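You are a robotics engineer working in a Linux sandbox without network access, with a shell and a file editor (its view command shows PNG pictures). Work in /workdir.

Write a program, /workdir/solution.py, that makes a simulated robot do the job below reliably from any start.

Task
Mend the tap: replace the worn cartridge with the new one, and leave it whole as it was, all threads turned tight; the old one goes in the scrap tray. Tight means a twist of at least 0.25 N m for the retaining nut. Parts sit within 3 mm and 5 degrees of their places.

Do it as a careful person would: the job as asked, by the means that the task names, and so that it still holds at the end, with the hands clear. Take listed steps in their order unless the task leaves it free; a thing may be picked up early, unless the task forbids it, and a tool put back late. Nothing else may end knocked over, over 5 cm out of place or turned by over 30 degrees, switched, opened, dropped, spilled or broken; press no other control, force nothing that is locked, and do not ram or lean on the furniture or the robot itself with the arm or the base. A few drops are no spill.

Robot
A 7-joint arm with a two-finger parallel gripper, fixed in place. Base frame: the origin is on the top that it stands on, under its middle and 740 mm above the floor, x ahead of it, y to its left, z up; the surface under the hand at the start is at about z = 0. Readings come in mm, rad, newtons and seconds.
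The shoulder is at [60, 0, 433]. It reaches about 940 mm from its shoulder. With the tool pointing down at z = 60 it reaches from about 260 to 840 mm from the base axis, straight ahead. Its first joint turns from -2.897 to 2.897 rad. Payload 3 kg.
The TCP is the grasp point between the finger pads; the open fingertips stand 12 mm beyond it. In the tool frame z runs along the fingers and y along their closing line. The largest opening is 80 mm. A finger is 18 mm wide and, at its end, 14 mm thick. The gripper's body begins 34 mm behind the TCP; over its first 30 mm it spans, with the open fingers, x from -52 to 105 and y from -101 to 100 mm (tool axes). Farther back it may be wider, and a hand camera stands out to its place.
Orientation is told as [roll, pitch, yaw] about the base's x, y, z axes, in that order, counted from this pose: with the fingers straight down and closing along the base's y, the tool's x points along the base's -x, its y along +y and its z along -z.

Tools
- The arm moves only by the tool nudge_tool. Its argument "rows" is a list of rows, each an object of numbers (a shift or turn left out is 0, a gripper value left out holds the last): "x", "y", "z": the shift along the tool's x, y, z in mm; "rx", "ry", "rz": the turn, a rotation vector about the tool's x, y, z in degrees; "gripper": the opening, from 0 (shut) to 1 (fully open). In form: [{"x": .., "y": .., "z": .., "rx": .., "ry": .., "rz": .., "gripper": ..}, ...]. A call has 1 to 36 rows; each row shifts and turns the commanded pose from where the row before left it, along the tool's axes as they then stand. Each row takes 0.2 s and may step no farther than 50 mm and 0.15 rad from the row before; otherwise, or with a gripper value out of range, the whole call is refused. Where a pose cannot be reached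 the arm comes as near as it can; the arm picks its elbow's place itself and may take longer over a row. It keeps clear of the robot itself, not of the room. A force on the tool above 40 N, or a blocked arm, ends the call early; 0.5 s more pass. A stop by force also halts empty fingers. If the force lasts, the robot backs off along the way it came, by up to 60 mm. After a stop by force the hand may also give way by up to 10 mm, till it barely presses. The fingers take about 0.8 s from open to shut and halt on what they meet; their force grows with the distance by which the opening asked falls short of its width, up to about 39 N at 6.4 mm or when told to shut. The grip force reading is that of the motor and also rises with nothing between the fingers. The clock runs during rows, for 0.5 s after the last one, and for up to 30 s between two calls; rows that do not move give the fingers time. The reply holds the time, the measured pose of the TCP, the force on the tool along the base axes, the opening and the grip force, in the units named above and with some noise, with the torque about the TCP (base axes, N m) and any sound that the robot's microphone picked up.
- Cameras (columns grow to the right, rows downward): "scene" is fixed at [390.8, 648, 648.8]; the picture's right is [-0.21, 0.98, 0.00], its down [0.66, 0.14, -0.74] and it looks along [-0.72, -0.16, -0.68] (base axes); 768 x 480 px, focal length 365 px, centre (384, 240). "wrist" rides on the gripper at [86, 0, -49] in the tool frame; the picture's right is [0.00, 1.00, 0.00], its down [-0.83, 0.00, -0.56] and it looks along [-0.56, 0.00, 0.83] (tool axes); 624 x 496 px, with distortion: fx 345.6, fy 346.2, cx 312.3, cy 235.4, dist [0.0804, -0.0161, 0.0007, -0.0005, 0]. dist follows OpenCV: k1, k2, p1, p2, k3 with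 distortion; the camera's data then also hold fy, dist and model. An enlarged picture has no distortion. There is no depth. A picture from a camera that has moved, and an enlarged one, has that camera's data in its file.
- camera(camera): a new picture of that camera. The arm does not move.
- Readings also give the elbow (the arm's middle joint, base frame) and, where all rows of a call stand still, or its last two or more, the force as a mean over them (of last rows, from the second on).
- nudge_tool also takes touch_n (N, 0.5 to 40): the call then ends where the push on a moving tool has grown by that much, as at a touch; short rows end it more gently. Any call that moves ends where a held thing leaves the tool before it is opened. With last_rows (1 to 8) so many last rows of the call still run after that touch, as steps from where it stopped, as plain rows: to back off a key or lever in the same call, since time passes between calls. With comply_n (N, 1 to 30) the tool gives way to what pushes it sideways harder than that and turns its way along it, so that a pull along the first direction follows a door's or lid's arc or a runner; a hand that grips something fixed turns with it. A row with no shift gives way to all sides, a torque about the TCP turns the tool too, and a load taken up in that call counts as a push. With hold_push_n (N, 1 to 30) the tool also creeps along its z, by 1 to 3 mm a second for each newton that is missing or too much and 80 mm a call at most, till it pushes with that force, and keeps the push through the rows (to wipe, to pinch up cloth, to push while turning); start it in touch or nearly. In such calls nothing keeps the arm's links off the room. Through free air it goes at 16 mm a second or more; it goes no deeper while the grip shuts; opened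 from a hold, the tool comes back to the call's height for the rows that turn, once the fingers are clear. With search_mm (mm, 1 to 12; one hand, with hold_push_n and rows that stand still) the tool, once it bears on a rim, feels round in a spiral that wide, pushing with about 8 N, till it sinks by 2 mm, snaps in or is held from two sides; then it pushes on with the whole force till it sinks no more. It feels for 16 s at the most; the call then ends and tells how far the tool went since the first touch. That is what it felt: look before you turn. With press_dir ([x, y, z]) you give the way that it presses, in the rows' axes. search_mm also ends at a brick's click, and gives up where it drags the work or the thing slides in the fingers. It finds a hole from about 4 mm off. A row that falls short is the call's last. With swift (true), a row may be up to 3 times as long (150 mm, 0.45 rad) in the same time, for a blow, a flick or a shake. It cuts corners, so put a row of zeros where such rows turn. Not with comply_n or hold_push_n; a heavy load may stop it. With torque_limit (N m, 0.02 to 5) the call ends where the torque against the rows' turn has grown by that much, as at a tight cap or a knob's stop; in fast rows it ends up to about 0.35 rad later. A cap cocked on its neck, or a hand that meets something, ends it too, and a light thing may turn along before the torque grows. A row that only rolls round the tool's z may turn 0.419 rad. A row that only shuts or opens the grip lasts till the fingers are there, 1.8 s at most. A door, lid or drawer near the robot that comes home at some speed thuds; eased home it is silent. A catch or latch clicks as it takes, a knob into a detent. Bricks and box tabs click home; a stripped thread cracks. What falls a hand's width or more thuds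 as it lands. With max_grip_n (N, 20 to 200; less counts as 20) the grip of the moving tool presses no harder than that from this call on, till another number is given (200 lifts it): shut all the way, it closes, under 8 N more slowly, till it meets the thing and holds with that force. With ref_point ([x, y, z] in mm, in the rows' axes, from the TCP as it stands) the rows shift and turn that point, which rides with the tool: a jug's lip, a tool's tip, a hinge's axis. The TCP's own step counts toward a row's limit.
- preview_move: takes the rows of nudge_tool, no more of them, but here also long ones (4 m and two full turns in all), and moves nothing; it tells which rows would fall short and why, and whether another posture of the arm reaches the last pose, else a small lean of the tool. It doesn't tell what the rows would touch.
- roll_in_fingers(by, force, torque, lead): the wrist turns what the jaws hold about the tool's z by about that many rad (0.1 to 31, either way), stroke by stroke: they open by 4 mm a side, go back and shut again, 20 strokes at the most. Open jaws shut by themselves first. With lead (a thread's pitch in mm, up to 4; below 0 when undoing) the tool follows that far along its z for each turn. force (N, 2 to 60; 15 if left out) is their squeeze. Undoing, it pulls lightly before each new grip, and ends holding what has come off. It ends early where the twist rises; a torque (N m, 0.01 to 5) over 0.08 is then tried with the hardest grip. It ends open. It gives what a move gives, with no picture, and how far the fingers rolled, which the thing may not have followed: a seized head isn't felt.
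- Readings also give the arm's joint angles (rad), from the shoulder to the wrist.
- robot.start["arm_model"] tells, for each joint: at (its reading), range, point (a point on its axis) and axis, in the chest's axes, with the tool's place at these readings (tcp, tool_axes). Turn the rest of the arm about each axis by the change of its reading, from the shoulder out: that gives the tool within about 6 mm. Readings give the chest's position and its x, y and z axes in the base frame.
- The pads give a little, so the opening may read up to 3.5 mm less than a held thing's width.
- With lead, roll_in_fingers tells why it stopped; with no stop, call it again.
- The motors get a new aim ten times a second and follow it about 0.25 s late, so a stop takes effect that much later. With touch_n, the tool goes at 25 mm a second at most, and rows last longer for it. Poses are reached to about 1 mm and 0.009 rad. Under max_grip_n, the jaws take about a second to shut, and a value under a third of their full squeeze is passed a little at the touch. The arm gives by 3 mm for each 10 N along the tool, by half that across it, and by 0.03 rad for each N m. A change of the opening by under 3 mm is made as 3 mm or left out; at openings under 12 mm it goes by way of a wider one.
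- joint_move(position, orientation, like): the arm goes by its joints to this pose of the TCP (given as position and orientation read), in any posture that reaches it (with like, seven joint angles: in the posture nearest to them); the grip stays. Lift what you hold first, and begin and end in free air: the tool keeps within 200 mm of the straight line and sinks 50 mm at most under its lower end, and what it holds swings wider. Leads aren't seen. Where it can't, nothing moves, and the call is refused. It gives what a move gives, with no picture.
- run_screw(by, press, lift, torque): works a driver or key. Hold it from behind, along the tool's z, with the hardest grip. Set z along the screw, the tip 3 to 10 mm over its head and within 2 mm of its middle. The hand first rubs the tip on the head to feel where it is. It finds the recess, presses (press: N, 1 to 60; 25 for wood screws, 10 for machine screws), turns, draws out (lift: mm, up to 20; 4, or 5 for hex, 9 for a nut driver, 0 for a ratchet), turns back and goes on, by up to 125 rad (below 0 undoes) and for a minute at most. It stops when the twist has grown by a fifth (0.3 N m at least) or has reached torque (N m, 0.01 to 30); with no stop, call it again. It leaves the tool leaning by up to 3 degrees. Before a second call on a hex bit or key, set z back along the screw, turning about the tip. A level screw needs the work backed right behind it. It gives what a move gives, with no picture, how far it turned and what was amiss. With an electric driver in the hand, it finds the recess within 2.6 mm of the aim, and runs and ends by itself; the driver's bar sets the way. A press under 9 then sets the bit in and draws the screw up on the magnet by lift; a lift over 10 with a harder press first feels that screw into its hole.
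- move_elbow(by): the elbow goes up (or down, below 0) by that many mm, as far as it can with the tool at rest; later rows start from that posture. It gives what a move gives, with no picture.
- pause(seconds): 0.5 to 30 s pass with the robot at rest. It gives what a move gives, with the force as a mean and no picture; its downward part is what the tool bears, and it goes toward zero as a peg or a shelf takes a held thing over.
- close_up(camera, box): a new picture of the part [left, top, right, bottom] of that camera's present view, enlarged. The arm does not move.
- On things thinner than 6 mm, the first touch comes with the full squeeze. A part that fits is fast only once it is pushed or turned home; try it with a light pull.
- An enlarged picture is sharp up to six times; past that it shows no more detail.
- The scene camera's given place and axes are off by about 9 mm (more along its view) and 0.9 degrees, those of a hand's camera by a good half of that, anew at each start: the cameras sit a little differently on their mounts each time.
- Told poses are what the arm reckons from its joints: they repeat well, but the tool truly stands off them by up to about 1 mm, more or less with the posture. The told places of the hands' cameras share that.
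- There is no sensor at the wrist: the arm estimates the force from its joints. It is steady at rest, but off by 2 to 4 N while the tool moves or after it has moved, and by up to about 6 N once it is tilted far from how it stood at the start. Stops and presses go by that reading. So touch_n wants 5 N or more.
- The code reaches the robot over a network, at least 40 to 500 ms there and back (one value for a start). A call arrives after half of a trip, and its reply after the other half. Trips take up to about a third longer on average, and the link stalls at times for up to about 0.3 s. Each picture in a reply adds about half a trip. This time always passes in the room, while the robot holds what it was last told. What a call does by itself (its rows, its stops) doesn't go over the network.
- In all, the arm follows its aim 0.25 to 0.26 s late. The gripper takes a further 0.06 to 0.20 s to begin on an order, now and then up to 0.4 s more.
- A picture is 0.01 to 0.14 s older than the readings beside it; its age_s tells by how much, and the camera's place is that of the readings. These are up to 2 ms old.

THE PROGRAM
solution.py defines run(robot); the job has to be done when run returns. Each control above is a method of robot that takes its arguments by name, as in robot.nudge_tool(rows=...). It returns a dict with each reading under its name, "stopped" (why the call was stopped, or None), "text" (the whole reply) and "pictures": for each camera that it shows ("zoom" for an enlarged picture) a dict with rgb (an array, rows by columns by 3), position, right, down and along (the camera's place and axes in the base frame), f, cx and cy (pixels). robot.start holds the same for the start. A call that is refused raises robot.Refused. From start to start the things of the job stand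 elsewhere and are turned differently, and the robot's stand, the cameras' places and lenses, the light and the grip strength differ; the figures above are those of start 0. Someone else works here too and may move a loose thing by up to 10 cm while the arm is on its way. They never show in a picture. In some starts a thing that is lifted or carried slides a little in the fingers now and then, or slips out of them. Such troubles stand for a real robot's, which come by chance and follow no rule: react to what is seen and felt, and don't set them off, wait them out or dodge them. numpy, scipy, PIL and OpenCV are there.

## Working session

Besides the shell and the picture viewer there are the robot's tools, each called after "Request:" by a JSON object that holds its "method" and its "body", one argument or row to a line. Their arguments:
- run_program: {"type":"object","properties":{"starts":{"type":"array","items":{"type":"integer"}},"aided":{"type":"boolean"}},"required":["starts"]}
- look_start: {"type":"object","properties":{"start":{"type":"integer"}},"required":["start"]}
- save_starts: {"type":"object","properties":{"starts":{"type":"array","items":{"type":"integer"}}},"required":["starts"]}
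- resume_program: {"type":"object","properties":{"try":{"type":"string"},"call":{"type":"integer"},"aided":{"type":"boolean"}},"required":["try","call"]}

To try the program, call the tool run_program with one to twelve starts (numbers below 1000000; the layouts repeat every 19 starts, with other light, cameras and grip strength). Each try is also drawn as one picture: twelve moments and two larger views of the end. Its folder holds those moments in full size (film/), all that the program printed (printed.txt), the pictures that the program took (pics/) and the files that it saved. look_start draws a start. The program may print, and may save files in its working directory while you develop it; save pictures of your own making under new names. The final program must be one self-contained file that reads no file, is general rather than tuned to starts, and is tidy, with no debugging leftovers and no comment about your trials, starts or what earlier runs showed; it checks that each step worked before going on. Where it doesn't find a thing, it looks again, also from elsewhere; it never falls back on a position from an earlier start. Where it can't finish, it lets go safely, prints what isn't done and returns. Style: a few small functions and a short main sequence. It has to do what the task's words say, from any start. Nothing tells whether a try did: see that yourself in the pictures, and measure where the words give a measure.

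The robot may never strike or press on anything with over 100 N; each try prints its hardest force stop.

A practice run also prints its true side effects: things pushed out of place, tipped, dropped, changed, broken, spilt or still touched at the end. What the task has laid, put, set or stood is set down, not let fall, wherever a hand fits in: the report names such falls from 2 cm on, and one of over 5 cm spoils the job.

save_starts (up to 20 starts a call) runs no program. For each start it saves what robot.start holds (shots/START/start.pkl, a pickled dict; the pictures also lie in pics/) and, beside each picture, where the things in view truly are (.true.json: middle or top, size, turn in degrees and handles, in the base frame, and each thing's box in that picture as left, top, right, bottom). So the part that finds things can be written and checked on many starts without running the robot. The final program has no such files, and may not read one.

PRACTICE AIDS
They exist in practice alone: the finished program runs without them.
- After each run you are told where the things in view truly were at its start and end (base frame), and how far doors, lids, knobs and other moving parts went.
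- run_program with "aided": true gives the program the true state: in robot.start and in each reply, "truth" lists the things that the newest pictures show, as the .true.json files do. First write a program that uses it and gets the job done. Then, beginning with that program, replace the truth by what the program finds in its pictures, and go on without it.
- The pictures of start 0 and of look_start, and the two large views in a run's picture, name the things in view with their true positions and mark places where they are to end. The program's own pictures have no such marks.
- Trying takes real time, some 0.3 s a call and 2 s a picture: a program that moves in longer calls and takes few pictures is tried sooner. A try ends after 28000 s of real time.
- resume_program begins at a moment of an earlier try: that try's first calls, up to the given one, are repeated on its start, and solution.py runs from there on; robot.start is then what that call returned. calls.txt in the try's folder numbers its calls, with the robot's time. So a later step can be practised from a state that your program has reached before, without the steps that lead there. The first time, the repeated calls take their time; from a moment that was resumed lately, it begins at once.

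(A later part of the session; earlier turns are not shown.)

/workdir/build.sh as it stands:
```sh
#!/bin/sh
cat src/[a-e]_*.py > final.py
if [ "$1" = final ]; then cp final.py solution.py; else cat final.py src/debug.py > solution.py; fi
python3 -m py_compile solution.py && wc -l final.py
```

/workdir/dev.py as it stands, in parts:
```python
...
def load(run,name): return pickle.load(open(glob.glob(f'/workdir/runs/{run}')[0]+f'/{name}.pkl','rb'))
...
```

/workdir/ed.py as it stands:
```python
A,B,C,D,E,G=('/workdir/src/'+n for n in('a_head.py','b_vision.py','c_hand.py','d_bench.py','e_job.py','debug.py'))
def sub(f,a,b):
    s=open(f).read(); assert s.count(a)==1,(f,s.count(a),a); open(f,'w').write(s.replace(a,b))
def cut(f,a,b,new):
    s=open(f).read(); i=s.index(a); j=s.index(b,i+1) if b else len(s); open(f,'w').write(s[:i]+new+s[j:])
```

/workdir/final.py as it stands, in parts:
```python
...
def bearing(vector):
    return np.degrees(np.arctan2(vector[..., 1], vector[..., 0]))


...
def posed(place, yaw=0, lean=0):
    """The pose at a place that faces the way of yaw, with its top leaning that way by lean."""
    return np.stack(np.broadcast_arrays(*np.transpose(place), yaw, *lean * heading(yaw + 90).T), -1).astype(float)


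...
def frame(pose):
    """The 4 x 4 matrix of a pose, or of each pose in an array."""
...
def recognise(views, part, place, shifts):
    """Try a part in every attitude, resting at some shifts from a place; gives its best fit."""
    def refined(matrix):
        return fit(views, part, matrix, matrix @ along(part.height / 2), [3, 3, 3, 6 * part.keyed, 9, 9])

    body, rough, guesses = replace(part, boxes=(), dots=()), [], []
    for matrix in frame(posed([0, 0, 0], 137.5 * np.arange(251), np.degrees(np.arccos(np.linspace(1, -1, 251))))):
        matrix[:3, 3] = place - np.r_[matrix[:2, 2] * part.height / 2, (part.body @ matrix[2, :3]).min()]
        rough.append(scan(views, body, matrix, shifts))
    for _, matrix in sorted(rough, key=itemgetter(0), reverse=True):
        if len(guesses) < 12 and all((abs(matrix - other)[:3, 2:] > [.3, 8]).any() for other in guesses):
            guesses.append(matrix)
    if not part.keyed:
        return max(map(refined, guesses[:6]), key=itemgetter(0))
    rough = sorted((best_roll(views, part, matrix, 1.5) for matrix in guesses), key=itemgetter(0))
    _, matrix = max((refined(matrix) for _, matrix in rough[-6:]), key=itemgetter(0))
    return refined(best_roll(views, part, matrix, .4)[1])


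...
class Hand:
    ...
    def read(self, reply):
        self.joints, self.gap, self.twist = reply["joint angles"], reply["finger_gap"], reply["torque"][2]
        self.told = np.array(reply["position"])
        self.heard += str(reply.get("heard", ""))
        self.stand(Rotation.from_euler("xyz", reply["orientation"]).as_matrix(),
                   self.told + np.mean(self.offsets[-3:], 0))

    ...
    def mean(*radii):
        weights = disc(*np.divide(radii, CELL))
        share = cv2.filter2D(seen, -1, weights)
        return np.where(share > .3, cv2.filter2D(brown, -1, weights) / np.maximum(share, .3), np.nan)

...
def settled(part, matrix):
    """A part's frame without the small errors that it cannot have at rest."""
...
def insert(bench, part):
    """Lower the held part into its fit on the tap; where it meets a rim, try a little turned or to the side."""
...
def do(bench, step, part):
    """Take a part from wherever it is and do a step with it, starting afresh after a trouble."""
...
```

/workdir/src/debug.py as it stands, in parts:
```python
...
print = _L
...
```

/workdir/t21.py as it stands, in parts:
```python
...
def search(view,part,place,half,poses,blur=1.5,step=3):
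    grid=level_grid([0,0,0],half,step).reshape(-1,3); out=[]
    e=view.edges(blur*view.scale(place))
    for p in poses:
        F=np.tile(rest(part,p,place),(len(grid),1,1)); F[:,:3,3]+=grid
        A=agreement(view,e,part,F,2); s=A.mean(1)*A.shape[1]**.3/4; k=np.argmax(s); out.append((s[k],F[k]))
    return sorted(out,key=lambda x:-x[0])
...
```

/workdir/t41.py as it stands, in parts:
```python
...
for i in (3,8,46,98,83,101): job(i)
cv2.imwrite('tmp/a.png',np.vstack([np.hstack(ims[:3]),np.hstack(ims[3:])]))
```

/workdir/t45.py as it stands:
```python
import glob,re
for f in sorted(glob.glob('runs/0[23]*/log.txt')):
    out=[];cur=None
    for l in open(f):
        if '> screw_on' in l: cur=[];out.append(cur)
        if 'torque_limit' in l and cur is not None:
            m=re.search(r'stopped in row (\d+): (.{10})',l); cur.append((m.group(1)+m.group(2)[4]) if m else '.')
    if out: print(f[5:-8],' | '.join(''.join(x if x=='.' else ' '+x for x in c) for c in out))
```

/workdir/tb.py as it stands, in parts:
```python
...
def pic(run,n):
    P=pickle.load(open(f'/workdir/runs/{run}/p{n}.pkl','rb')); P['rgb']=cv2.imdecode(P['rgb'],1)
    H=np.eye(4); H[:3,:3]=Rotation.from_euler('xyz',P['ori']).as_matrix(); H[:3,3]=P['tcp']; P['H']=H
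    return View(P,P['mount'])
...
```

```bash
cd /workdir && cat > chk.py <<'EOF'
import glob,re,sys,pickle
import numpy as np
for r in sys.argv[1:]:
  for d in sorted(glob.glob('runs/%s_*'%r)):
    first,last={},{}
    for n in sorted(int(f.split('/p')[-1][:-4]) for f in glob.glob(d+'/p*.pkl')):
        for t in pickle.load(open(f'{d}/p{n}.pkl','rb')).get('truth') or []:
            if 'centre' in t: first.setdefault(t['name'],t); last[t['name']]=t
    tap=first['cover dome']; o=d[5:]+' '
    for k,z in (('new cartridge',92),('retaining nut',108),('limiter ring',136),('cover dome',104),('mixer lever',151)):
        t=last[k]; ref=first[k] if k=='mixer lever' else tap
        o+='| %s d%.0f z%+.0f y%+.0f t%.0f '%(k[-5:],np.hypot(*np.subtract(t['centre'],ref['centre'])[:2]),t['foot_top_z'][0]-z,(t['yaw']-tap['yaw']+180)%360-180,t['tilt'])
    L=open(d+'/log.txt').read()
    print(o,'| ins',[len(re.findall(r"touch_n': 7",s.split('> do(')[0])) for s in L.split('> insert(')[1:]])
EOF
python3 chk.py 039 043; ./lq 043_start119 245 400 200 | cut -c1-190
```

```text
039_start104 | ridge d0 z+0 y-3 t0 | g nut d0 z+0 y+138 t0 |  ring d1 z+0 y+0 t0 |  dome d0 z+0 y+0 t0 | lever d0 z+0 y-1 t0  | ins [0, 2, 1, 1, 1, 1]
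039_start105 | ridge d1 z+0 y+0 t0 | g nut d0 z+0 y+148 t0 |  ring d1 z+0 y+0 t0 |  dome d0 z+0 y-6 t0 | lever d1 z+0 y-2 t0  | ins [1, 1, 1, 1, 2]
039_start112 | ridge d1 z+0 y+0 t0 | g nut d0 z+0 y+167 t0 |  ring d0 z+0 y-11 t0 |  dome d0 z+0 y+0 t0 | lever d1 z+0 y-2 t0  | ins [1, 1, 1, 1, 2]
039_start114 | ridge d1 z+0 y-1 t0 | g nut d0 z+0 y+159 t0 |  ring d0 z+0 y-1 t0 |  dome d0 z+0 y+1 t0 | lever d0 z+0 y+0 t0  | ins [1, 1, 1, 1, 1]
043_start116 | ridge d2 z+0 y+2 t0 | g nut d0 z+0 y+163 t0 |  ring d1 z+0 y-1 t0 |  dome d0 z+0 y+1 t0 | lever d0 z+0 y+0 t0  | ins [1, 1, 1, 0, 1, 1]
043_start117 | ridge d2 z+0 y-1 t0 | g nut d0 z+0 y+95 t0 |  ring d1 z+0 y+1 t0 |  dome d0 z+0 y-8 t0 | lever d0 z+0 y+0 t0  | ins [0, 1, 1, 1, 1, 1]
043_start118 | ridge d2 z+0 y-1 t0 | g nut d0 z+0 y+165 t0 |  ring d0 z+0 y+1 t0 |  dome d0 z+0 y+0 t0 | lever d0 z+0 y+0 t0  | ins [1, 1, 1, 1, 1]
043_start119 | ridge d2 z+0 y+0 t0 | g nut d0 z+0 y-132 t0 |  ring d0 z+0 y-1 t0 |  dome d0 z+0 y+0 t0 | lever d0 z+0 y+0 t0  | ins [1, 0, 1, 1, 1, 1]
043_start120 | ridge d1 z+0 y-1 t0 | g nut d0 z+0 y-168 t0 |  ring d0 z+0 y+139 t0 |  dome d0 z+0 y+0 t0 | lever d1 z+0 y+2 t0  | ins [1, 1, 1, 1, 3]
043_start121 | ridge d2 z+0 y-1 t0 | g nut d0 z+0 y-10 t0 |  ring d1 z+0 y+9 t0 |  dome d0 z+0 y+0 t0 | lever d1 z+0 y+0 t0  | ins [1, 1, 1, 1, 1]
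043_start122 | ridge d1 z+0 y+2 t0 | g nut d0 z+0 y+165 t0 |  ring d0 z+0 y-1 t0 |  dome d0 z+0 y-101 t0 | lever d0 z+0 y+0 t0  | ins [1, 1, 1, 1, 1]
043_start200 | ridge d1 z+0 y+1 t0 | g nut d0 z+0 y-94 t0 |  ring d0 z+0 y+0 t0 |  dome d0 z+0 y+0 t0 | lever d0 z+0 y+0 t0  | ins [1, 1, 1, 1, 1]
043_start201 | ridge d1 z+0 y-1 t0 | g nut d0 z+0 y+165 t0 |  ring d0 z+0 y+0 t0 |  dome d0 z+0 y+1 t0 | lever d0 z+0 y+0 t0  | ins [1, 1, 1, 1, 1]
043_start202 | ridge d1 z+0 y-1 t0 | g nut d0 z+0 y+8 t0 |  ring d1 z+0 y+1 t0 |  dome d0 z+0 y+0 t0 | lever d0 z+0 y-1 t0  | ins [1, 1, 1, 1, 1]
043_start203 | ridge d1 z+0 y-1 t0 | g nut d0 z+0 y-11 t0 |  ring d1 z+0 y+136 t0 |  dome d0 z+0 y+5 t0 | lever d1 z+0 y-1 t0  | ins [0, 1, 1, 1, 1, 2]
043_start204 | ridge d2 z+0 y-1 t0 | g nut d0 z+0 y+148 t0 |  ring d1 z+0 y+0 t0 |  dome d0 z+0 y+0 t0 | lever d1 z+0 y+0 t0  | ins [2, 1, 1, 1, 1]
 255.4 #173 nudge_3 [ 410. -213.5 221.8 13.5 0. -0.1] F [-1.2, -0.5, -1.2] gap 0.0 e-4 STOP 3: the held thing left the tool
 255.4 !! a part slipped out of the fingers.
 258.8 > examine(worn cartridge, [ 409.02 -214.86 0. ])
 261.4 #178 pic | ring [296.0, -329.0, 5.0] y16 t0 z0.0 | nut [550.0, -271.0, 14.0] y140 t0 z0.0 | cartridge [398.0, -197.0, 138.0] y27 t70 z103.0
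 267.0 < recognise(pic185, worn cartridge, [ 409.02 -214.86 0. ]) = (3.22, M[ 416.23 -226.24 123.84 105.73 -59.3 -38.25]) cpu 36
 267.0 > pick_up(worn cartridge)
 267.0 #186 preview ok
 267.0 < choose_grip(worn cartridge) = [ 399.09 -199.38 138.33 -55.71 -18.54 -9.26]
 304.5 < fit((pic190), worn cartridge = (4.38, M[ 417.07 -226.11 123.84 105.82 -59.24 -38.35])
 312.2 > find_tray()
 316.1 #198 pic | cartridge [568.0, -159.0, 302.0] y107 t50 z260.0
 316.1 #199 pic | cartridge [568.0, -159.0, 302.0] y107 t51 z260.0
 316.1 < fit((pic199), worn cartridge = (3.77, M[ 590.42 -145. 276.5 -169.65 25.44 -43.33])
 316.1 < fit((pic199), worn cartridge = (3.77, M[ 590.41 -145. 276.5 -169.64 25.44 -43.33])
 316.1 < fit((pic199), worn cartridge = (3.77, M[ 590.42 -145.01 276.49 -169.53 25.42 -43.33])
 316.1 < fit((pic199), worn cartridge = (3.78, M[ 590.42 -145.01 276.49 -169.53 25.42 -43.33])
 316.1 < measure(worn cartridge) = True M[ 25.47 -0.16 -24.42 159.82 -0.13 -49.95]
 316.1 !! there is no room for the worn cartridge.
 318.2 #201 pic | cartridge [567.0, -159.0, 302.0] y107 t50 z260.0
 318.2 < fit((pic201), worn cartridge = (3.82, M[ 590.22 -145.14 276.46 -169.65 25.37 -43.29])
 318.2 < fit((pic201), worn cartridge = (3.83, M[ 590.22 -145.14 276.46 -169.64 25.37 -43.29])
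 318.2 < fit((pic201), worn cartridge = (3.83, M[ 590.22 -145.14 276.46 -169.64 25.37 -43.29])
 318.2 < fit((pic201), worn cartridge = (3.83, M[ 590.22 -145.14 276.46 -169.64 25.37 -43.29])
 318.2 < measure(worn cartridge) = True M[ 25.45 -0.14 -24.44 159.88 -0.11 -49.91]
 318.2 #202 preview ok
 318.2 < choose_spot(worn cartridge, arr) = ([ 355. -330. 0.], _) cpu 4
 330.1 #205 pic | cartridge [356.0, -330.0, 240.0] y-66 t0 z203.0
 330.1 #206 pic | cartridge [356.0, -330.0, 240.0] y-65 t0 z203.0
 330.1 < fit((pic206), worn cartridge = (3.87, M[ 355.24 -330.66 202.31 27.08 -0.13 -0.07])
 330.1 < fit((pic206), worn cartridge = (3.91, M[ 355.19 -330.63 202.29 26.41 -0.09 -0.02])
 330.1 < fit((pic206), worn cartridge = (3.90, M[ 355.22 -330.66 202.3 27.5 -0.12 -0.05])
 330.1 < fit((pic206), worn cartridge = (3.89, M[ 355.21 -330.65 202.28 26.62 -0.11 -0.05])
 330.1 < measure(worn cartridge) = True M[ 25.47 -0.01 -24.43 161.6 0.05 -49.96]
 339.0 #209 nudge_24 t5 [ 354.3 -331.4 35.4 -135. 35.2 -35.4] F [-0.3, 0.6, 1.5] gap 33.8 e-129 STOP 12: touch
 343.7 > pick_up(worn cartridge)
 343.7 #213 preview ok
 343.7 < choose_grip(worn cartridge) = [ 355. -330.42 44.3 -133.47 0. 0. ]
 348.8 #217 pic | cartridge [356.0, -329.0, 37.0] y-66 t0 z0.0
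 348.8 < fit((pic217), worn cartridge = (3.34, M[ 355.78 -329.98 0. 26.68 0. 0. ])
 356.6 > find_tray()
 361.6 #224 pic | cartridge [568.0, -154.0, 293.0] y98 t0 z256.0
 361.6 #225 pic | cartridge [568.0, -155.0, 293.0] y98 t0 z256.0
 361.6 < fit((pic225), worn cartridge = (3.21, M[ 566.47 -155.27 255.74 -169.79 -0.13 0.33])
 361.6 < fit((pic225), worn cartridge = (3.22, M[ 566.47 -155.27 255.74 -169.85 -0.13 0.34])
 361.6 < fit((pic225), worn cartridge = (3.23, M[ 566.47 -155.27 255.73 -169.9 -0.14 0.34])
 361.6 < fit((pic225), worn cartridge = (3.23, M[ 566.47 -155.27 255.73 -169.91 -0.14 0.34])
 361.6 < measure(worn cartridge) = True M[ 0.08 -0.04 -44.12 159.46 0.16 0.13]
 361.6 #226 preview ok
 361.6 < choose_spot(worn cartridge, arr) = ([ 603.5 -132. 4. ], _)
 365.1 #229 pic | cartridge [606.0, -130.0, 213.0] y128 t0 z176.0
 365.1 #230 pic | cartridge [605.0, -130.0, 213.0] y128 t0 z176.0
 365.1 < fit((pic230), worn cartridge = (2.98, M[ 603.71 -131.58 175.53 -140.65 -0.45 0.22])
 365.1 < fit((pic230), worn cartridge = (2.98, M[ 603.71 -131.58 175.53 -140.66 -0.45 0.22])
 365.1 < fit((pic230), worn cartridge = (2.99, M[ 603.71 -131.58 175.53 -140.7 -0.45 0.21])
 365.1 < fit((pic230), worn cartridge = (2.99, M[ 603.71 -131.58 175.53 -140.7 -0.45 0.21])
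 365.1 < measure(worn cartridge) = True M[ 0.07 -0.03 -44.11 159.17 0.17 0.13]
 373.9 #233 nudge_16 t5 [ 604.6 -131.6 50.5 60. -0.2 -0. ] F [-1.4, -0.2, 1.9] gap 33.1 e-102 STOP 11: touch
 378.4 > find_tray()
 380.8 #239 pic | cartridge [606.0, -131.0, 41.0] y122 t0 z4.0
 380.8 > do(new cartridge)
 380.8 > examine(new cartridge, [ 655. -265. 0.])
 398.2 < recognise(pic252, new cartridge, [ 655. -265. 0.]) = (3.87, M[ 663.02 -261.67 0.39 -150.25 0.09 0.16]) cpu 15
 398.2 > pick_up(new cartridge)
 398.2 #253 preview ok
 398.2 < choose_grip(new cartridge) = [ 663.02 -261.67 44.3 49.75 0. 0. ]
```

```bash
cd /workdir && cat > t46.py <<'EOF'
import glob,pickle,re
for f in sorted(glob.glob('runs/0[234]*/log.txt')):
    seen=[]
    L=open(f).read().splitlines()
    for i,l in enumerate(L):
        m=re.search(r'\| ring \[([^]]*)\] y(-?\d+) t(\d+) z([\d.]+)',l)
        if m and int(m.group(3))>150: seen.append((l.split()[1],m.group(1),m.group(3)))
    if seen: print(f[5:-8],seen[:6])
D=pickle.load(open('tmp/drops.pkl','rb'))
for d in D:
    if 'ring' in str(d['part']): print({k:(v if k!='t' else (v['tilt'],v['centre'])) for k,v in d.items()})
EOF
python3 t46.py | cut -c1-250
```

```text
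026_start17 [('#105', '267.0, 455.0, 5.0', '180')]
026_start8 [('#107', '523.0, -293.0, 5.0', '180')]
036_start13 [('#245', '449.0, 302.0, 5.0', '180'), ('#292', '449.0, 302.0, 185.0', '180'), ('#297', '488.0, 270.0, 184.0', '180'), ('#298', '488.0, 270.0, 184.0', '180'), ('#366', '489.0, 271.0, 5.0', '180')]
036_start7 [('#146', '477.0, 176.0, 5.0', '180')]
{'full': [101, 104, 107, 110], 'zoom': [102, 105, 108, 111], 'near': [113, 115], 't': (0, [520.0, 202.0, 5.0]), 'run': '026_start1', 'part': 'limiter ring', 'ref': [25, 27, 29, 31]}
{'full': [108, 111, 114, 117], 'zoom': [109, 112, 115, 118], 'near': [120, 122], 't': (0, [237.0, -413.0, 5.0]), 'run': '026_start10', 'part': 'limiter ring', 'ref': [31, 33, 35, 37]}
{'full': [101, 104, 107, 110], 'zoom': [102, 105, 108, 111], 'near': [113, 115], 't': (0, [520.0, 135.0, 5.0]), 'run': '026_start12', 'part': 'limiter ring', 'ref': [26, 28, 30, 33]}
{'full': [115, 119, 122, 125], 'zoom': [116, 120, 123, 126], 'near': [129, 131], 't': (0, [487.0, 166.0, 5.0]), 'run': '026_start14', 'part': 'limiter ring', 'ref': [35, 37, 39, 41]}
{'full': [109, 111, 115, 119], 'zoom': [112, 116], 'near': [122, 124], 't': (0, [187.0, 578.0, 5.0]), 'run': '026_start15', 'part': 'limiter ring', 'ref': [31, 33, 35, 37]}
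{'full': [105, 108, 111, 114], 'zoom': [106, 109, 112, 115], 'near': [118, 120], 't': (180, [267.0, 455.0, 5.0]), 'run': '026_start17', 'part': 'limiter ring', 'ref': [30, 33, 35, 37]}
{'full': [103, 106, 109, 113], 'zoom': [104, 107, 110], 'near': [115, 117], 't': (0, [434.0, -390.0, 5.0]), 'run': '026_start2', 'part': 'limiter ring', 'ref': [26, 28, 30, 32]}
{'full': [105, 108, 111, 114], 'zoom': [106, 109, 112, 115], 'near': [118, 120], 't': (0, [510.0, -224.0, 5.0]), 'run': '026_start4', 'part': 'limiter ring', 'ref': [28, 31, 33, 35]}
{'full': [109, 112, 115, 118], 'zoom': [110, 113, 116], 'near': [121, 123], 't': (0, [512.0, -272.0, 5.0]), 'run': '026_start5', 'part': 'limiter ring', 'ref': [30, 33, 35, 37]}
{'full': [105, 109, 112, 115], 'zoom': [106, 110, 113, 116], 'near': [118, 120], 't': (0, [449.0, 206.0, 5.0]), 'run': '026_start6', 'part': 'limiter ring', 'ref': [26, 28, 30, 32]}
{'full': [109, 112, 115, 118], 'zoom': [110, 113, 116, 119], 'near': [121, 123], 't': (0, [463.0, 178.0, 5.0]), 'run': '026_start7', 'part': 'limiter ring', 'ref': [31, 33, 35, 37]}
{'full': [107, 110, 113, 117], 'zoom': [108, 111, 114], 'near': [120, 122], 't': (180, [523.0, -293.0, 5.0]), 'run': '026_start8', 'part': 'limiter ring', 'ref': [31, 34, 36, 38]}
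```

```bash
cd /workdir && cat > t47.py <<'EOF'
import pickle,cv2,numpy as np
ims=[]
for run,n in (('036_start13',292),('036_start13',298),('039_start104',80),('039_start104',334),('036_start13',None),('039_start112',340)):
    if n is None:
        import re
        L=open('runs/036_start13/log.txt').read()
        c=[int(m) for m in re.findall(r'fit\(\(pic(\d+)\), limiter ring',L)]; print(sorted(set(c))); n=[k for k in sorted(set(c)) if 245<k<292][-1]
    P=pickle.load(open(f'runs/{run}/p{n}.pkl','rb')); im=cv2.imdecode(P['rgb'],1)[...,::-1]
    h,w=im.shape[:2]; im=im[int(h*.22):int(h*.78),int(w*.25):int(w*.75)]
    im=cv2.resize(np.clip(im*1.5,0,255).astype(np.uint8),(520,460),interpolation=cv2.INTER_CUBIC); cv2.putText(im,f'{run}:{n}',(4,14),0,.5,(0,255,255),1); ims.append(im)
cv2.imwrite('tmp/a.png',np.vstack([np.hstack(ims[:3]),np.hstack(ims[3:])]))
EOF
python3 t47.py
```

```text
[235, 286, 292, 298]
```

View /workdir/tmp/a.png

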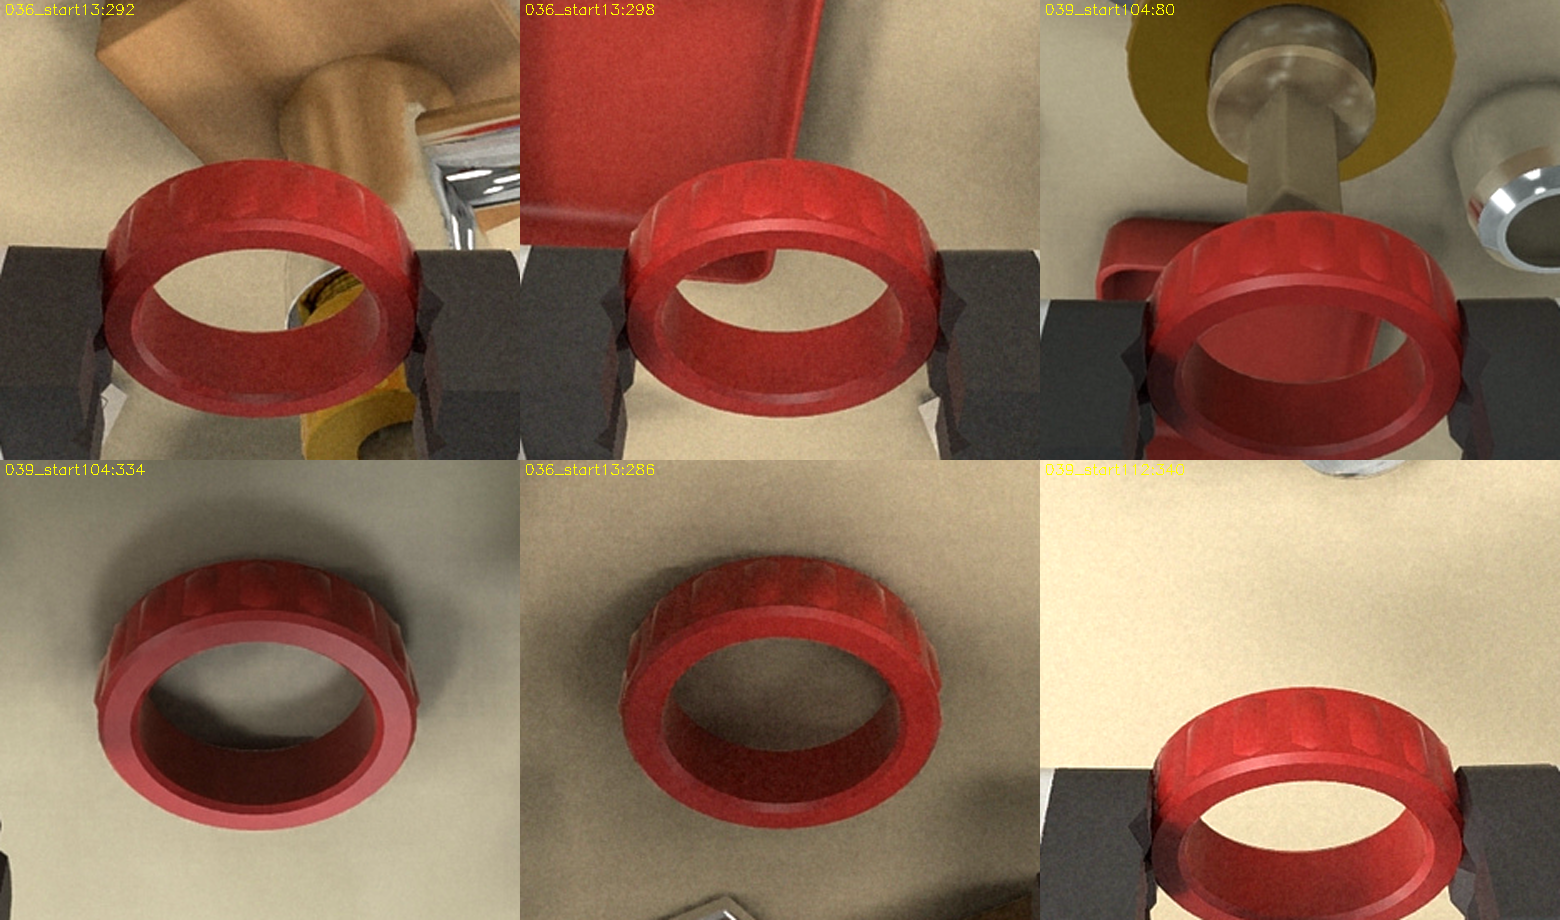

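```bash
cd /workdir && cat > tmp/e2.py <<'EOF'
import sys; sys.path.insert(0,'/workdir')
from ed import *
sub(E,'''    if not part.keyed:
        matrix = matrix @ frame(posed([0, 0, 0], bearing((np.linalg.inv(matrix) @ bench.places[part])[:2, 0])))
    bench.places[part] = settled(part, matrix)
''','''    matrix = settled(part, matrix)
    if not part.keyed:
        matrix = matrix @ frame(posed([0, 0, 0], bearing((np.linalg.inv(matrix) @ bench.places[part])[:2, 0])))
    bench.places[part] = matrix
''')
EOF
python3 tmp/e2.py && ./build.sh
```

```text
1339 final.py
```

Request:
{"method": "run_program", "body": {
  "starts": [205,206,207,208,209,210,211,212,213,214,215,216],
  "aided": true
}}

```text
start 205: the program ran to its end; ended at 770 s after 471 calls; force stops 0; side effects: none; picture: runs/044_start205/film.png
truly, at the start (base frame, mm): new cartridge middle [48.0, 361.0, 37.0], turned -103.0 degrees; cover dome middle [301.0, 604.0, 126.0], turned -135.0 degrees; mixer lever middle [280.0, 625.0, 167.0], turned -135.0 degrees; scrap tray top [197.0, 444.0, 4.0], turned 145.0 degrees; scrap tray middle [197.0, 444.0, 14.0], turned 145.0 degrees
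truly, at the end (base frame, mm): cover dome middle [301.0, 604.0, 126.0], turned -135.0 degrees; mixer lever middle [280.0, 625.0, 167.0], turned -136.0 degrees; worn cartridge middle [199.0, 445.0, 41.0], turned 101.0 degrees; scrap tray top [197.0, 444.0, 4.0], turned 145.0 degrees; scrap tray middle [197.0, 444.0, 14.0], turned 145.0 degrees; tap leaflet middle [479.0, 269.0, 133.0], turned -139.0 degrees
269 Trying again, as a part slipped out of the fingers.
returned

start 206: the program ran to its end; ended at 611 s after 395 calls; force stops 0; side effects: none; picture: runs/044_start206/film.png
truly, at the start (base frame, mm): new cartridge middle [812.0, -105.0, 37.0], turned -30.0 degrees; cover dome middle [410.0, -114.0, 126.0], turned 0.0 degrees; mixer lever middle [410.0, -144.0, 167.0], turned 0.0 degrees; scrap tray top [621.0, -20.0, 4.0], turned -154.0 degrees
truly, at the end (base frame, mm): cover dome middle [410.0, -114.0, 126.0], turned 0.0 degrees; mixer lever middle [410.0, -144.0, 167.0], turned 0.0 degrees; worn cartridge middle [622.0, -19.0, 41.0], turned 78.0 degrees; scrap tray top [621.0, -20.0, 4.0], turned -154.0 degrees; scrap tray middle [621.0, -20.0, 14.0], turned -154.0 degrees
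returned

start 207: the program ran to its end; ended at 630 s after 393 calls; force stops 0; side effects: none; picture: runs/044_start207/film.png
truly, at the start (base frame, mm): new cartridge middle [270.0, 493.0, 37.0], turned -136.0 degrees; cover dome middle [214.0, 360.0, 126.0], turned 90.0 degrees; mixer lever middle [244.0, 360.0, 167.0], turned 90.0 degrees; scrap tray top [116.0, 509.0, 4.0], turned 76.0 degrees
truly, at the end (base frame, mm): cover dome middle [214.0, 360.0, 126.0], turned 90.0 degrees; mixer lever middle [244.0, 360.0, 167.0], turned 91.0 degrees; worn cartridge middle [116.0, 512.0, 41.0], turned 128.0 degrees; scrap tray top [116.0, 509.0, 4.0], turned 77.0 degrees; scrap tray middle [116.0, 509.0, 14.0], turned 77.0 degrees; tap leaflet middle [-128.0, 434.0, 133.0], turned 90.0 degrees
returned

start 208: the program ran to its end; ended at 624 s after 379 calls; force stops 0; side effects: none; picture: runs/044_start208/film.png
truly, at the start (base frame, mm): new cartridge middle [237.0, 260.0, 37.0], turned -41.0 degrees; cover dome middle [372.0, 533.0, 126.0], turned -135.0 degrees; mixer lever middle [351.0, 554.0, 167.0], turned -135.0 degrees; scrap tray top [373.0, 360.0, 4.0], turned -79.0 degrees; scrap tray middle [373.0, 360.0, 14.0], turned -79.0 degrees; tap leaflet middle [489.0, 131.0, 133.0], turned -139.0 degrees
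truly, at the end (base frame, mm): cover dome middle [372.0, 533.0, 126.0], turned -135.0 degrees; mixer lever middle [351.0, 554.0, 167.0], turned -135.0 degrees; worn cartridge middle [375.0, 364.0, 41.0], turned 123.0 degrees; scrap tray top [373.0, 360.0, 4.0], turned -79.0 degrees; scrap tray middle [373.0, 360.0, 14.0], turned -79.0 degrees
returned

start 209: the program ran to its end; ended at 720 s after 464 calls; force stops 0; side effects: none; picture: runs/044_start209/film.png
truly, at the start (base frame, mm): new cartridge middle [-4.0, 545.0, 37.0], turned 126.0 degrees; cover dome middle [114.0, 360.0, 126.0], turned 90.0 degrees; mixer lever middle [144.0, 360.0, 167.0], turned 90.0 degrees; scrap tray top [80.0, 736.0, 4.0], turned -31.0 degrees; tap leaflet middle [-213.0, 575.0, 133.0], turned 105.0 degrees
truly, at the end (base frame, mm): cover dome middle [114.0, 360.0, 126.0], turned 99.0 degrees; mixer lever middle [144.0, 360.0, 167.0], turned 90.0 degrees; worn cartridge middle [75.0, 727.0, 41.0], turned 25.0 degrees; scrap tray top [80.0, 736.0, 4.0], turned -31.0 degrees
returned

start 210: the program ran to its end; ended at 636 s after 401 calls; force stops 0; side effects: none; picture: runs/044_start210/film.png
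truly, at the start (base frame, mm): new cartridge middle [629.0, 501.0, 37.0], turned -31.0 degrees; cover dome middle [406.0, 174.0, 126.0], turned 45.0 degrees; mixer lever middle [427.0, 153.0, 167.0], turned 45.0 degrees; scrap tray top [585.0, 315.0, 4.0], turned -97.0 degrees; scrap tray middle [585.0, 315.0, 14.0], turned -97.0 degrees; tap leaflet middle [199.0, 409.0, 133.0], turned 28.0 degrees
truly, at the end (base frame, mm): cover dome middle [406.0, 174.0, 126.0], turned 45.0 degrees; mixer lever middle [427.0, 153.0, 167.0], turned 45.0 degrees; worn cartridge middle [584.0, 314.0, 41.0], turned -27.0 degrees; scrap tray top [585.0, 315.0, 4.0], turned -97.0 degrees; tap leaflet middle [199.0, 409.0, 133.0], turned 28.0 degrees; scrap tray middle [585.0, 315.0, 14.0], turned -97.0 degrees
returned

start 211: the program ran to its end; ended at 794 s after 443 calls; force stops 1, the hardest at 40 N; side effects: none; picture: runs/044_start211/film.png
truly, at the start (base frame, mm): new cartridge middle [668.0, -182.0, 37.0], turned -41.0 degrees; cover dome middle [360.0, -264.0, 126.0], turned 0.0 degrees; mixer lever middle [360.0, -294.0, 167.0], turned 0.0 degrees; scrap tray top [529.0, -261.0, 4.0], turned -114.0 degrees; tap leaflet middle [471.0, 104.0, 133.0], turned 2.0 degrees; scrap tray middle [529.0, -261.0, 14.0], turned -114.0 degrees
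truly, at the end (base frame, mm): cover dome middle [360.0, -264.0, 126.0], turned 0.0 degrees; mixer lever middle [360.0, -294.0, 167.0], turned 0.0 degrees; worn cartridge middle [529.0, -262.0, 41.0], turned -34.0 degrees; scrap tray top [529.0, -261.0, 4.0], turned -114.0 degrees; scrap tray middle [529.0, -261.0, 14.0], turned -114.0 degrees; tap leaflet middle [471.0, 104.0, 133.0], turned 2.0 degrees
628 Trying again, as the lever has been moved.
returned

start 212: the program ran to its end; ended at 643 s after 392 calls; force stops 0; side effects: none; picture: runs/044_start212/film.png
truly, at the start (base frame, mm): new cartridge middle [280.0, 224.0, 37.0], turned -50.0 degrees; cover dome middle [443.0, 462.0, 126.0], turned -135.0 degrees; mixer lever middle [421.0, 484.0, 167.0], turned -135.0 degrees; scrap tray top [436.0, 302.0, 4.0], turned -154.0 degrees; tap leaflet middle [512.0, 46.0, 133.0], turned -143.0 degrees; scrap tray middle [436.0, 302.0, 14.0], turned -154.0 degrees
truly, at the end (base frame, mm): cover dome middle [443.0, 462.0, 126.0], turned -135.0 degrees; mixer lever middle [422.0, 484.0, 167.0], turned -137.0 degrees; worn cartridge middle [435.0, 305.0, 41.0], turned -124.0 degrees; scrap tray top [436.0, 302.0, 4.0], turned -154.0 degrees; scrap tray middle [436.0, 302.0, 14.0], turned -154.0 degrees
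returned

start 213: the program ran to its end; ended at 681 s after 397 calls; force stops 1, the hardest at 40 N; side effects: none; picture: runs/044_start213/film.png
truly, at the start (base frame, mm): new cartridge middle [685.0, -54.0, 37.0], turned 170.0 degrees; cover dome middle [410.0, -164.0, 126.0], turned 0.0 degrees; mixer lever middle [410.0, -194.0, 167.0], turned 0.0 degrees; scrap tray top [535.0, -66.0, 4.0], turned 123.0 degrees; scrap tray middle [535.0, -66.0, 14.0], turned 123.0 degrees; tap leaflet middle [520.0, 184.0, 133.0], turned 4.0 degrees
truly, at the end (base frame, mm): cover dome middle [410.0, -164.0, 126.0], turned 0.0 degrees; mixer lever middle [410.0, -194.0, 167.0], turned 1.0 degrees; worn cartridge middle [535.0, -67.0, 41.0], turned -5.0 degrees; scrap tray top [535.0, -66.0, 4.0], turned 123.0 degrees; scrap tray middle [535.0, -66.0, 14.0], turned 123.0 degrees; tap leaflet middle [520.0, 184.0, 133.0], turned 4.0 degrees
350 Trying again, as the new cartridge does not lie right in the fingers.
returned

start 214: the program ran to its end; ended at 647 s after 389 calls; force stops 1, the hardest at 40 N; side effects: none; picture: runs/044_start214/film.png
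truly, at the start (base frame, mm): new cartridge middle [663.0, -261.0, 37.0], turned -60.0 degrees; cover dome middle [410.0, -214.0, 126.0], turned 0.0 degrees; mixer lever middle [410.0, -244.0, 167.0], turned 0.0 degrees; scrap tray top [604.0, -131.0, 4.0], turned -18.0 degrees; scrap tray middle [604.0, -131.0, 14.0], turned -18.0 degrees; tap leaflet middle [540.0, 125.0, 133.0], turned -4.0 degrees
truly, at the end (base frame, mm): cover dome middle [410.0, -214.0, 126.0], turned 0.0 degrees; mixer lever middle [410.0, -244.0, 167.0], turned 0.0 degrees; worn cartridge middle [605.0, -133.0, 41.0], turned 47.0 degrees; scrap tray top [604.0, -131.0, 4.0], turned -18.0 degrees; scrap tray middle [604.0, -131.0, 14.0], turned -18.0 degrees; tap leaflet middle [540.0, 125.0, 133.0], turned -4.0 degrees
returned

start 215: the program ran to its end; ended at 668 s after 432 calls; force stops 1, the hardest at 40 N; side effects: none; picture: runs/044_start215/film.png
truly, at the start (base frame, mm): new cartridge middle [347.0, 372.0, 37.0], turned 140.0 degrees; cover dome middle [335.0, 174.0, 126.0], turned 45.0 degrees; mixer lever middle [356.0, 153.0, 167.0], turned 45.0 degrees; scrap tray top [469.0, 302.0, 4.0], turned -158.0 degrees; scrap tray middle [469.0, 302.0, 14.0], turned -158.0 degrees
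truly, at the end (base frame, mm): cover dome middle [335.0, 174.0, 126.0], turned 45.0 degrees; mixer lever middle [357.0, 154.0, 167.0], turned 47.0 degrees; worn cartridge middle [470.0, 302.0, 41.0], turned 74.0 degrees; scrap tray top [469.0, 302.0, 4.0], turned -158.0 degrees; scrap tray middle [469.0, 302.0, 14.0], turned -158.0 degrees; tap leaflet middle [167.0, 477.0, 133.0], turned 52.0 degrees
returned

start 216: the program ran to its end; ended at 747 s after 390 calls; force stops 2, the hardest at 40 N; side effects: none; picture: runs/044_start216/film.png
truly, at the start (base frame, mm): new cartridge middle [288.0, 201.0, 37.0], turned -16.0 degrees; cover dome middle [370.0, 139.0, 126.0], turned 45.0 degrees; mixer lever middle [392.0, 117.0, 167.0], turned 45.0 degrees; scrap tray top [450.0, 287.0, 4.0], turned -35.0 degrees; tap leaflet middle [339.0, 488.0, 133.0], turned 46.0 degrees; scrap tray middle [450.0, 287.0, 14.0], turned -35.0 degrees
truly, at the end (base frame, mm): cover dome middle [370.0, 139.0, 126.0], turned 45.0 degrees; mixer lever middle [392.0, 118.0, 167.0], turned 45.0 degrees; worn cartridge middle [451.0, 287.0, 41.0], turned 21.0 degrees; scrap tray top [450.0, 287.0, 4.0], turned -35.0 degrees; scrap tray middle [450.0, 287.0, 14.0], turned -35.0 degrees; tap leaflet middle [339.0, 488.0, 133.0], turned 46.0 degrees
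returned
```

```bash
cd /workdir && python3 chk.py 044 && python3 t45.py | grep "^04[34]" | tr '\n' ';' && cat > t48.py <<'EOF'
import glob,re,collections,numpy as np
S=collections.defaultdict(list); stops=collections.Counter(); snap=collections.Counter()
for f in sorted(glob.glob('runs/04[34]*/log.txt')+glob.glob('runs/039*/log.txt')):
    stack={}
    for l in open(f):
        m=re.match(r'\s*[\d.]+( +)([<>#]) ?(\w+)',l)
        if not m: continue
        d=len(m.group(1))
        if m.group(2)=='>': stack[d]=m.group(3); stack={k:v for k,v in stack.items() if k<=d}
        up=[v for k,v in sorted(stack.items()) if k<d]
        g=re.search(r'< fit\(\((pic\d+)(, pic\d+)*\), ([a-z ]+), M.*= \(([-\d.]+)',l)
        if g and up and up[-1] in('check_home','pick_up'): S[up[-1],g.group(3)].append(float(g.group(4)))
        if 'passed its limit' in l or 'blocked' in l: stops[up[-1] if up else '']+=1
        if '< press_home' in l: snap[l.split('=')[1].strip()]+=1
        if '< measure' in l: S['measure',re.search(r'measure\(([a-z ]+)',l).group(1)].append('True' in l)
for k,v in sorted(S.items()): print(k,len(v),np.sort(v)[:6] if k[0]!='measure' else np.mean(v))
print(stops,snap)
EOF
python3 t48.py
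```

```text
044_start205 | ridge d1 z+0 y-2 t0 | g nut d0 z+0 y+156 t0 |  ring d0 z+0 y-1 t0 |  dome d0 z+0 y+0 t0 | lever d0 z+0 y-1 t0  | ins [2, 1, 1, 1, 11]
044_start206 | ridge d2 z+0 y-1 t0 | g nut d0 z+0 y+171 t0 |  ring d1 z+0 y+0 t0 |  dome d0 z+0 y+0 t0 | lever d0 z+0 y+0 t0  | ins [1, 1, 1, 1, 1]
044_start207 | ridge d2 z+0 y+0 t0 | g nut d0 z+0 y-171 t0 |  ring d1 z+0 y+0 t0 |  dome d0 z+0 y+0 t0 | lever d0 z+0 y+1 t0  | ins [1, 1, 1, 1, 1]
044_start208 | ridge d1 z+0 y-1 t0 | g nut d0 z+0 y+167 t0 |  ring d1 z+0 y+0 t0 |  dome d0 z+0 y+0 t0 | lever d0 z+0 y+0 t0  | ins [1, 1, 1, 1, 1]
044_start209 | ridge d1 z+0 y+1 t0 | g nut d0 z+0 y-12 t0 |  ring d0 z+0 y-17 t0 |  dome d0 z+0 y+9 t0 | lever d0 z+0 y+0 t0  | ins [1, 1, 1, 1, 13]
044_start210 | ridge d1 z+0 y-3 t0 | g nut d0 z+0 y+142 t0 |  ring d0 z+0 y+0 t0 |  dome d0 z+0 y+0 t0 | lever d0 z+0 y+0 t0  | ins [2, 1, 1, 1, 1]
044_start211 | ridge d2 z+0 y-2 t0 | g nut d0 z+0 y+84 t0 |  ring d0 z+0 y+0 t0 |  dome d0 z+0 y+0 t0 | lever d0 z+0 y+0 t0  | ins [2, 1, 1, 1, 1]
044_start212 | ridge d2 z+0 y-1 t0 | g nut d0 z+0 y+174 t0 |  ring d0 z+0 y+1 t0 |  dome d0 z+0 y+0 t0 | lever d1 z+0 y-2 t0  | ins [1, 1, 1, 1, 2]
044_start213 | ridge d2 z+0 y+2 t0 | g nut d0 z+0 y+172 t0 |  ring d1 z+0 y+1 t0 |  dome d0 z+0 y+0 t0 | lever d0 z+0 y+1 t0  | ins [0, 1, 1, 1, 1, 1]
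044_start214 | ridge d2 z+0 y-3 t0 | g nut d0 z+0 y+179 t0 |  ring d1 z+0 y+0 t0 |  dome d0 z+0 y+0 t0 | lever d0 z+0 y+0 t0  | ins [2, 1, 1, 1, 1]
044_start215 | ridge d1 z+0 y+3 t0 | g nut d0 z+0 y-168 t0 |  ring d0 z+0 y+0 t0 |  dome d0 z+0 y+0 t0 | lever d1 z+0 y+2 t0  | ins [3, 1, 1, 1, 6]
044_start216 | ridge d1 z+0 y+0 t0 | g nut d0 z+0 y+168 t0 |  ring d1 z+0 y+1 t0 |  dome d0 z+0 y+0 t0 | lever d1 z+0 y+0 t0  | ins [1, 1, 1, 1, 1]
('check_home', 'dome') 28 [3.4  3.4  3.44 3.46 3.5  3.53]
('check_home', 'lever') 28 [2.94 3.   3.01 3.04 3.07 3.1 ]
('check_home', 'limiter ring') 28 [2.34 2.36 2.46 2.48 2.49 2.55]
('check_home', 'new cartridge') 28 [2.46 2.55 2.58 2.64 2.66 2.67]
('check_home', 'retaining nut') 28 [2.64 2.65 2.69 2.69 2.71 2.72]
('measure', 'dome') 144 1.0
('measure', 'lever') 176 1.0
('measure', 'limiter ring') 141 1.0
('measure', 'new cartridge') 105 1.0
('measure', 'retaining nut') 146 1.0
('measure', 'worn cartridge') 59 1.0
('pick_up', 'dome') 35 [0.07 0.12 0.23 1.13 2.59 3.22]
('pick_up', 'lever') 31 [0.05 2.8  2.93 2.99 3.01 3.03]
('pick_up', 'limiter ring') 30 [0.05 3.43 3.61 3.66 3.67 3.68]
('pick_up', 'new cartridge') 34 [3.25 3.26 3.29 3.32 3.35 3.36]
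('pick_up', 'retaining nut') 33 [3.2  3.3  3.35 3.38 3.39 3.47]
('pick_up', 'worn cartridge') 3 [3.34 3.34 4.38]
Counter({'press_home': 17}) Counter({'True': 56})
```

```bash
cd /workdir && for s in 205 209; do echo == $s; grep "fit((pic[0-9]*, pic[0-9]*), new cart" runs/044_start$s/log.txt | sed 's/  */ /g' | cut -c1-170; awk '/> insert\(lever/{p=1} p' runs/044_start$s/log.txt | grep "touch_n': 7\|< measure\|pic |.*lever\|fit((pic[0-9]*, pic" | sed 's/  */ /g; s/stopped in row/STOP/; s/: the force.*//; s/ Tz.* q3 [-0-9.]*//; s/{.touch_n.: 7}//' | awk 'NR>3' | sed 's/^ *[0-9.]* //; s/< measure(lever) = True//; s/#[0-9]* pic//; s/| [^l][a-z]* \[[^|]*//g' | cut -c1-130; done
```

```text
== 205
 436.9 < fit((pic249, pic251), new cartridge, M[301. 604.15 92. 134.81 0. -0. ]) = (2.46, M[300.59 604.13 92.05 133.88 0. 0. ])
 M[ 2.75 -0.7 -13.97 155.64 -1.7 -1.85]
 | lever [277.0, 625.0, 193.0] y-131 t2 z176.0
 M[ 2.78 -0.74 -13.96 155.46 -1.72 -1.99]
#400 nudge_15  [300.7 605. 181.2 -20.9 1.3 3. ] F [0.4, -0.6, 1.7] e34 STOP 3
 | lever [277.0, 626.0, 193.0] y-133 t3 z174.0
 M[ 2.78 -0.75 -13.97 155.5 -1.8 -1.97]
#406 nudge_15  [299.8 605.7 181.2 -22.4 1.2 2.9] F [0.0, -1.8, 1.6] e35 STOP 5
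 | lever [277.0, 623.0, 193.0] y-130 t3 z174.0
 M[ 2.8 -0.76 -13.96 155.41 -1.81 -2.06]
#412 nudge_15  [302. 603.5 178.9 -18.8 1.1 2.6] F [3.2, -0.9, 2.1] e33 STOP 7
 | lever [277.0, 625.0, 193.0] y-131 t3 z175.0
 M[ 2.87 -0.75 -13.98 155.5 -1.78 -2.35]
#418 nudge_15  [299.8 606.4 180.9 -20.8 1.1 2.6] F [0.7, -0.1, 0.9] e34 STOP 5
 | lever [278.0, 625.0, 194.0] y-133 t3 z175.0
 M[ 2.87 -0.75 -13.96 155.49 -1.77 -2.36]
#424 nudge_15  [299.3 605.1 181. -22.7 1.1 3. ] F [0.0, -1.0, 1.5] e33 STOP 5
 | lever [277.0, 623.0, 193.0] y-129 t3 z174.0
 M[ 2.87 -0.77 -13.98 155.52 -1.8 -2.35]
#430 nudge_15  [301.8 603.5 179.2 -18.7 0.9 2.8] F [2.1, -2.0, 1.5] e32 STOP 6
 | lever [277.0, 627.0, 193.0] y-131 t3 z175.0
 M[ 2.88 -0.73 -13.98 155.53 -1.77 -2.38]
#436 nudge_15  [300.2 606.9 181.1 -20.8 0.9 2.8] F [-0.3, -2.1, 0.5] e32 STOP 5
 | lever [277.0, 624.0, 193.0] y-133 t3 z175.0
 M[ 2.9 -0.79 -13.97 155.37 -1.81 -2.47]
#442 nudge_15  [300.5 603.4 179.4 -22.5 1.3 2.8] F [-0.3, 0.3, 0.9] e32 STOP 6
 | lever [277.0, 624.0, 192.0] y-129 t1 z176.0
 M[ 3.22 -0.7 -13.98 156.34 -1.82 -3.75]
#448 nudge_15  [301.4 606.5 180.9 -19.5 1.4 3.6] F [-0.1, 0.4, 2.0] e27 STOP 6
 | lever [276.0, 625.0, 192.0] y-132 t2 z175.0
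 M[ 3.23 -0.74 -13.99 156.2 -1.89 -3.8 ]
#454 nudge_15  [298.3 605.3 180.8 -21.5 1.4 3.6] F [0.6, -1.2, 1.1] e28 STOP 5
 | lever [279.0, 625.0, 193.0] y-134 t2 z175.0
 M[ 3.08 -0.39 -14.09 158.43 -0.91 -3.15]
#460 nudge_15  [301.3 603.9 167.1 -25.7 1.3 2.7] F [-0.3, -1.2, 3.0] e32 STOP 15
 | lever [280.0, 625.0, 167.0] y-136 t0 z151.0
< fit((pic468, pic470), lever, M[301. 604.15 151. 134.81 0. -0. ]) = (3.69, M[301.16 603.92 150.63 134.65 0. 0. ])
== 209
 369.7 < fit((pic218, pic220), new cartridge, M[112.81 360.15 92. -0.03 0. 0. ]) = (2.82, M[112.65 360.46 92.02 1.53 0. 0. ])
 M[ 1.6 -0.55 -14.02 170.42 -1.58 3.19]
 | lever [145.0, 359.0, 190.0] y88 t3 z172.0
 M[ 1.59 -0.47 -13.97 170.55 -1.36 3.23]
#379 nudge_15  [115.9 360.4 178.8 189.6 -0.6 2.7] F [-0.8, 1.2, -0.3] e-23 STOP 5
 | lever [146.0, 357.0, 190.0] y85 t3 z172.0
 M[ 1.93 -0.01 -13.57 169.4 1.88 1.83]
#385 nudge_15  [116.1 361.1 179. 188.5 -0.2 2.3] F [0.0, 0.9, 1.4] e-23 STOP 5
 | lever [146.0, 360.0, 191.0] y91 t2 z173.0
 M[ 2.07 0.11 -13.41 168.82 3.21 1.18]
#391 nudge_15  [115.7 360.5 178.4 193.4 -0.4 1.8] F [-1.5, -0.1, 1.1] e-24 STOP 6
 | lever [146.0, 360.0, 191.0] y89 t2 z174.0
 M[ 2.2 0.28 -13.28 168.6 3.61 0.63]
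#397 nudge_15  [116.5 361.7 180. 191.2 -0.2 0.8] F [0.3, -0.4, -0.8] e-23 STOP 5
 | lever [145.0, 359.0, 191.0] y87 t1 z175.0
 M[ 2.19 0.3 -13.31 168.66 3.55 0.67]
#403 nudge_15  [115.2 360.6 178.3 189.3 -0. 1.2] F [-0.5, 0.6, 0.7] e-24 STOP 5
 | lever [146.0, 361.0, 192.0] y91 t1 z175.0
 M[ 2.21 0.34 -13.32 168.55 3.85 0.58]
#409 nudge_15  [116.9 360.9 179.9 193.2 -0.5 1.1] F [-1.1, 0.4, -0.1] e-23 STOP 5
 | lever [146.0, 361.0, 192.0] y90 t1 z176.0
 M[ 2.24 0.38 -13.28 168.5 4. 0.46]
#415 nudge_15  [116.2 361.6 179.3 191.5 -0.2 1.1] F [-0.1, 1.1, 1.4] e-25 STOP 5
 | lever [145.0, 359.0, 192.0] y88 t1 z176.0
 M[ 2.25 0.37 -13.23 168.54 3.87 0.43]
#421 nudge_15  [115.3 360.2 178.6 189.2 -0.2 1.1] F [-0.7, 2.0, -0.8] e-24 STOP 6
 | lever [147.0, 362.0, 192.0] y92 t1 z175.0
 M[ 2.24 0.38 -13.27 168.47 4.02 0.45]
#427 nudge_15  [117.4 361.3 180.6 193.7 -0.3 0.8] F [-1.0, 1.2, 1.1] e-24 STOP 4
 | lever [144.0, 361.0, 192.0] y90 t1 z175.0
 M[ 2.26 0.33 -13.25 168.51 3.84 0.38]
#433 nudge_15  [114.9 361.7 179.3 191.4 -0.2 1.2] F [0.7, 0.4, 1.2] e-26 STOP 4
 | lever [146.0, 358.0, 192.0] y88 t1 z175.0
 M[ 2.24 0.34 -13.28 168.56 3.76 0.44]
#439 nudge_15  [116.1 360.1 179.4 189.3 -0.2 1.1] F [-1.4, 1.2, 1.2] e-25 STOP 6
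 | lever [146.0, 362.0, 191.0] y92 t1 z174.0
 M[ 2.23 0.26 -13.33 168.51 3.68 0.49]
#445 nudge_15  [116.9 362.4 179.8 193.4 -0.3 0.9] F [0.4, 0.5, 0.0] e-26 STOP 5
 | lever [144.0, 360.0, 192.0] y90 t1 z175.0
 M[ 2.25 0.3 -13.28 168.53 3.71 0.43]
#451 nudge_15  [114.7 360.5 167. 191.6 -0. 0.9] F [0.0, 1.0, 1.7] e-38 STOP 15
 | lever [144.0, 360.0, 167.0] y90 t0 z151.0
< fit((pic460, pic463), lever, M[112.81 360.15 151. -0.03 0. 0. ]) = (3.04, M[112.89 360.33 150.76 -0.88 0. 0. ])
```

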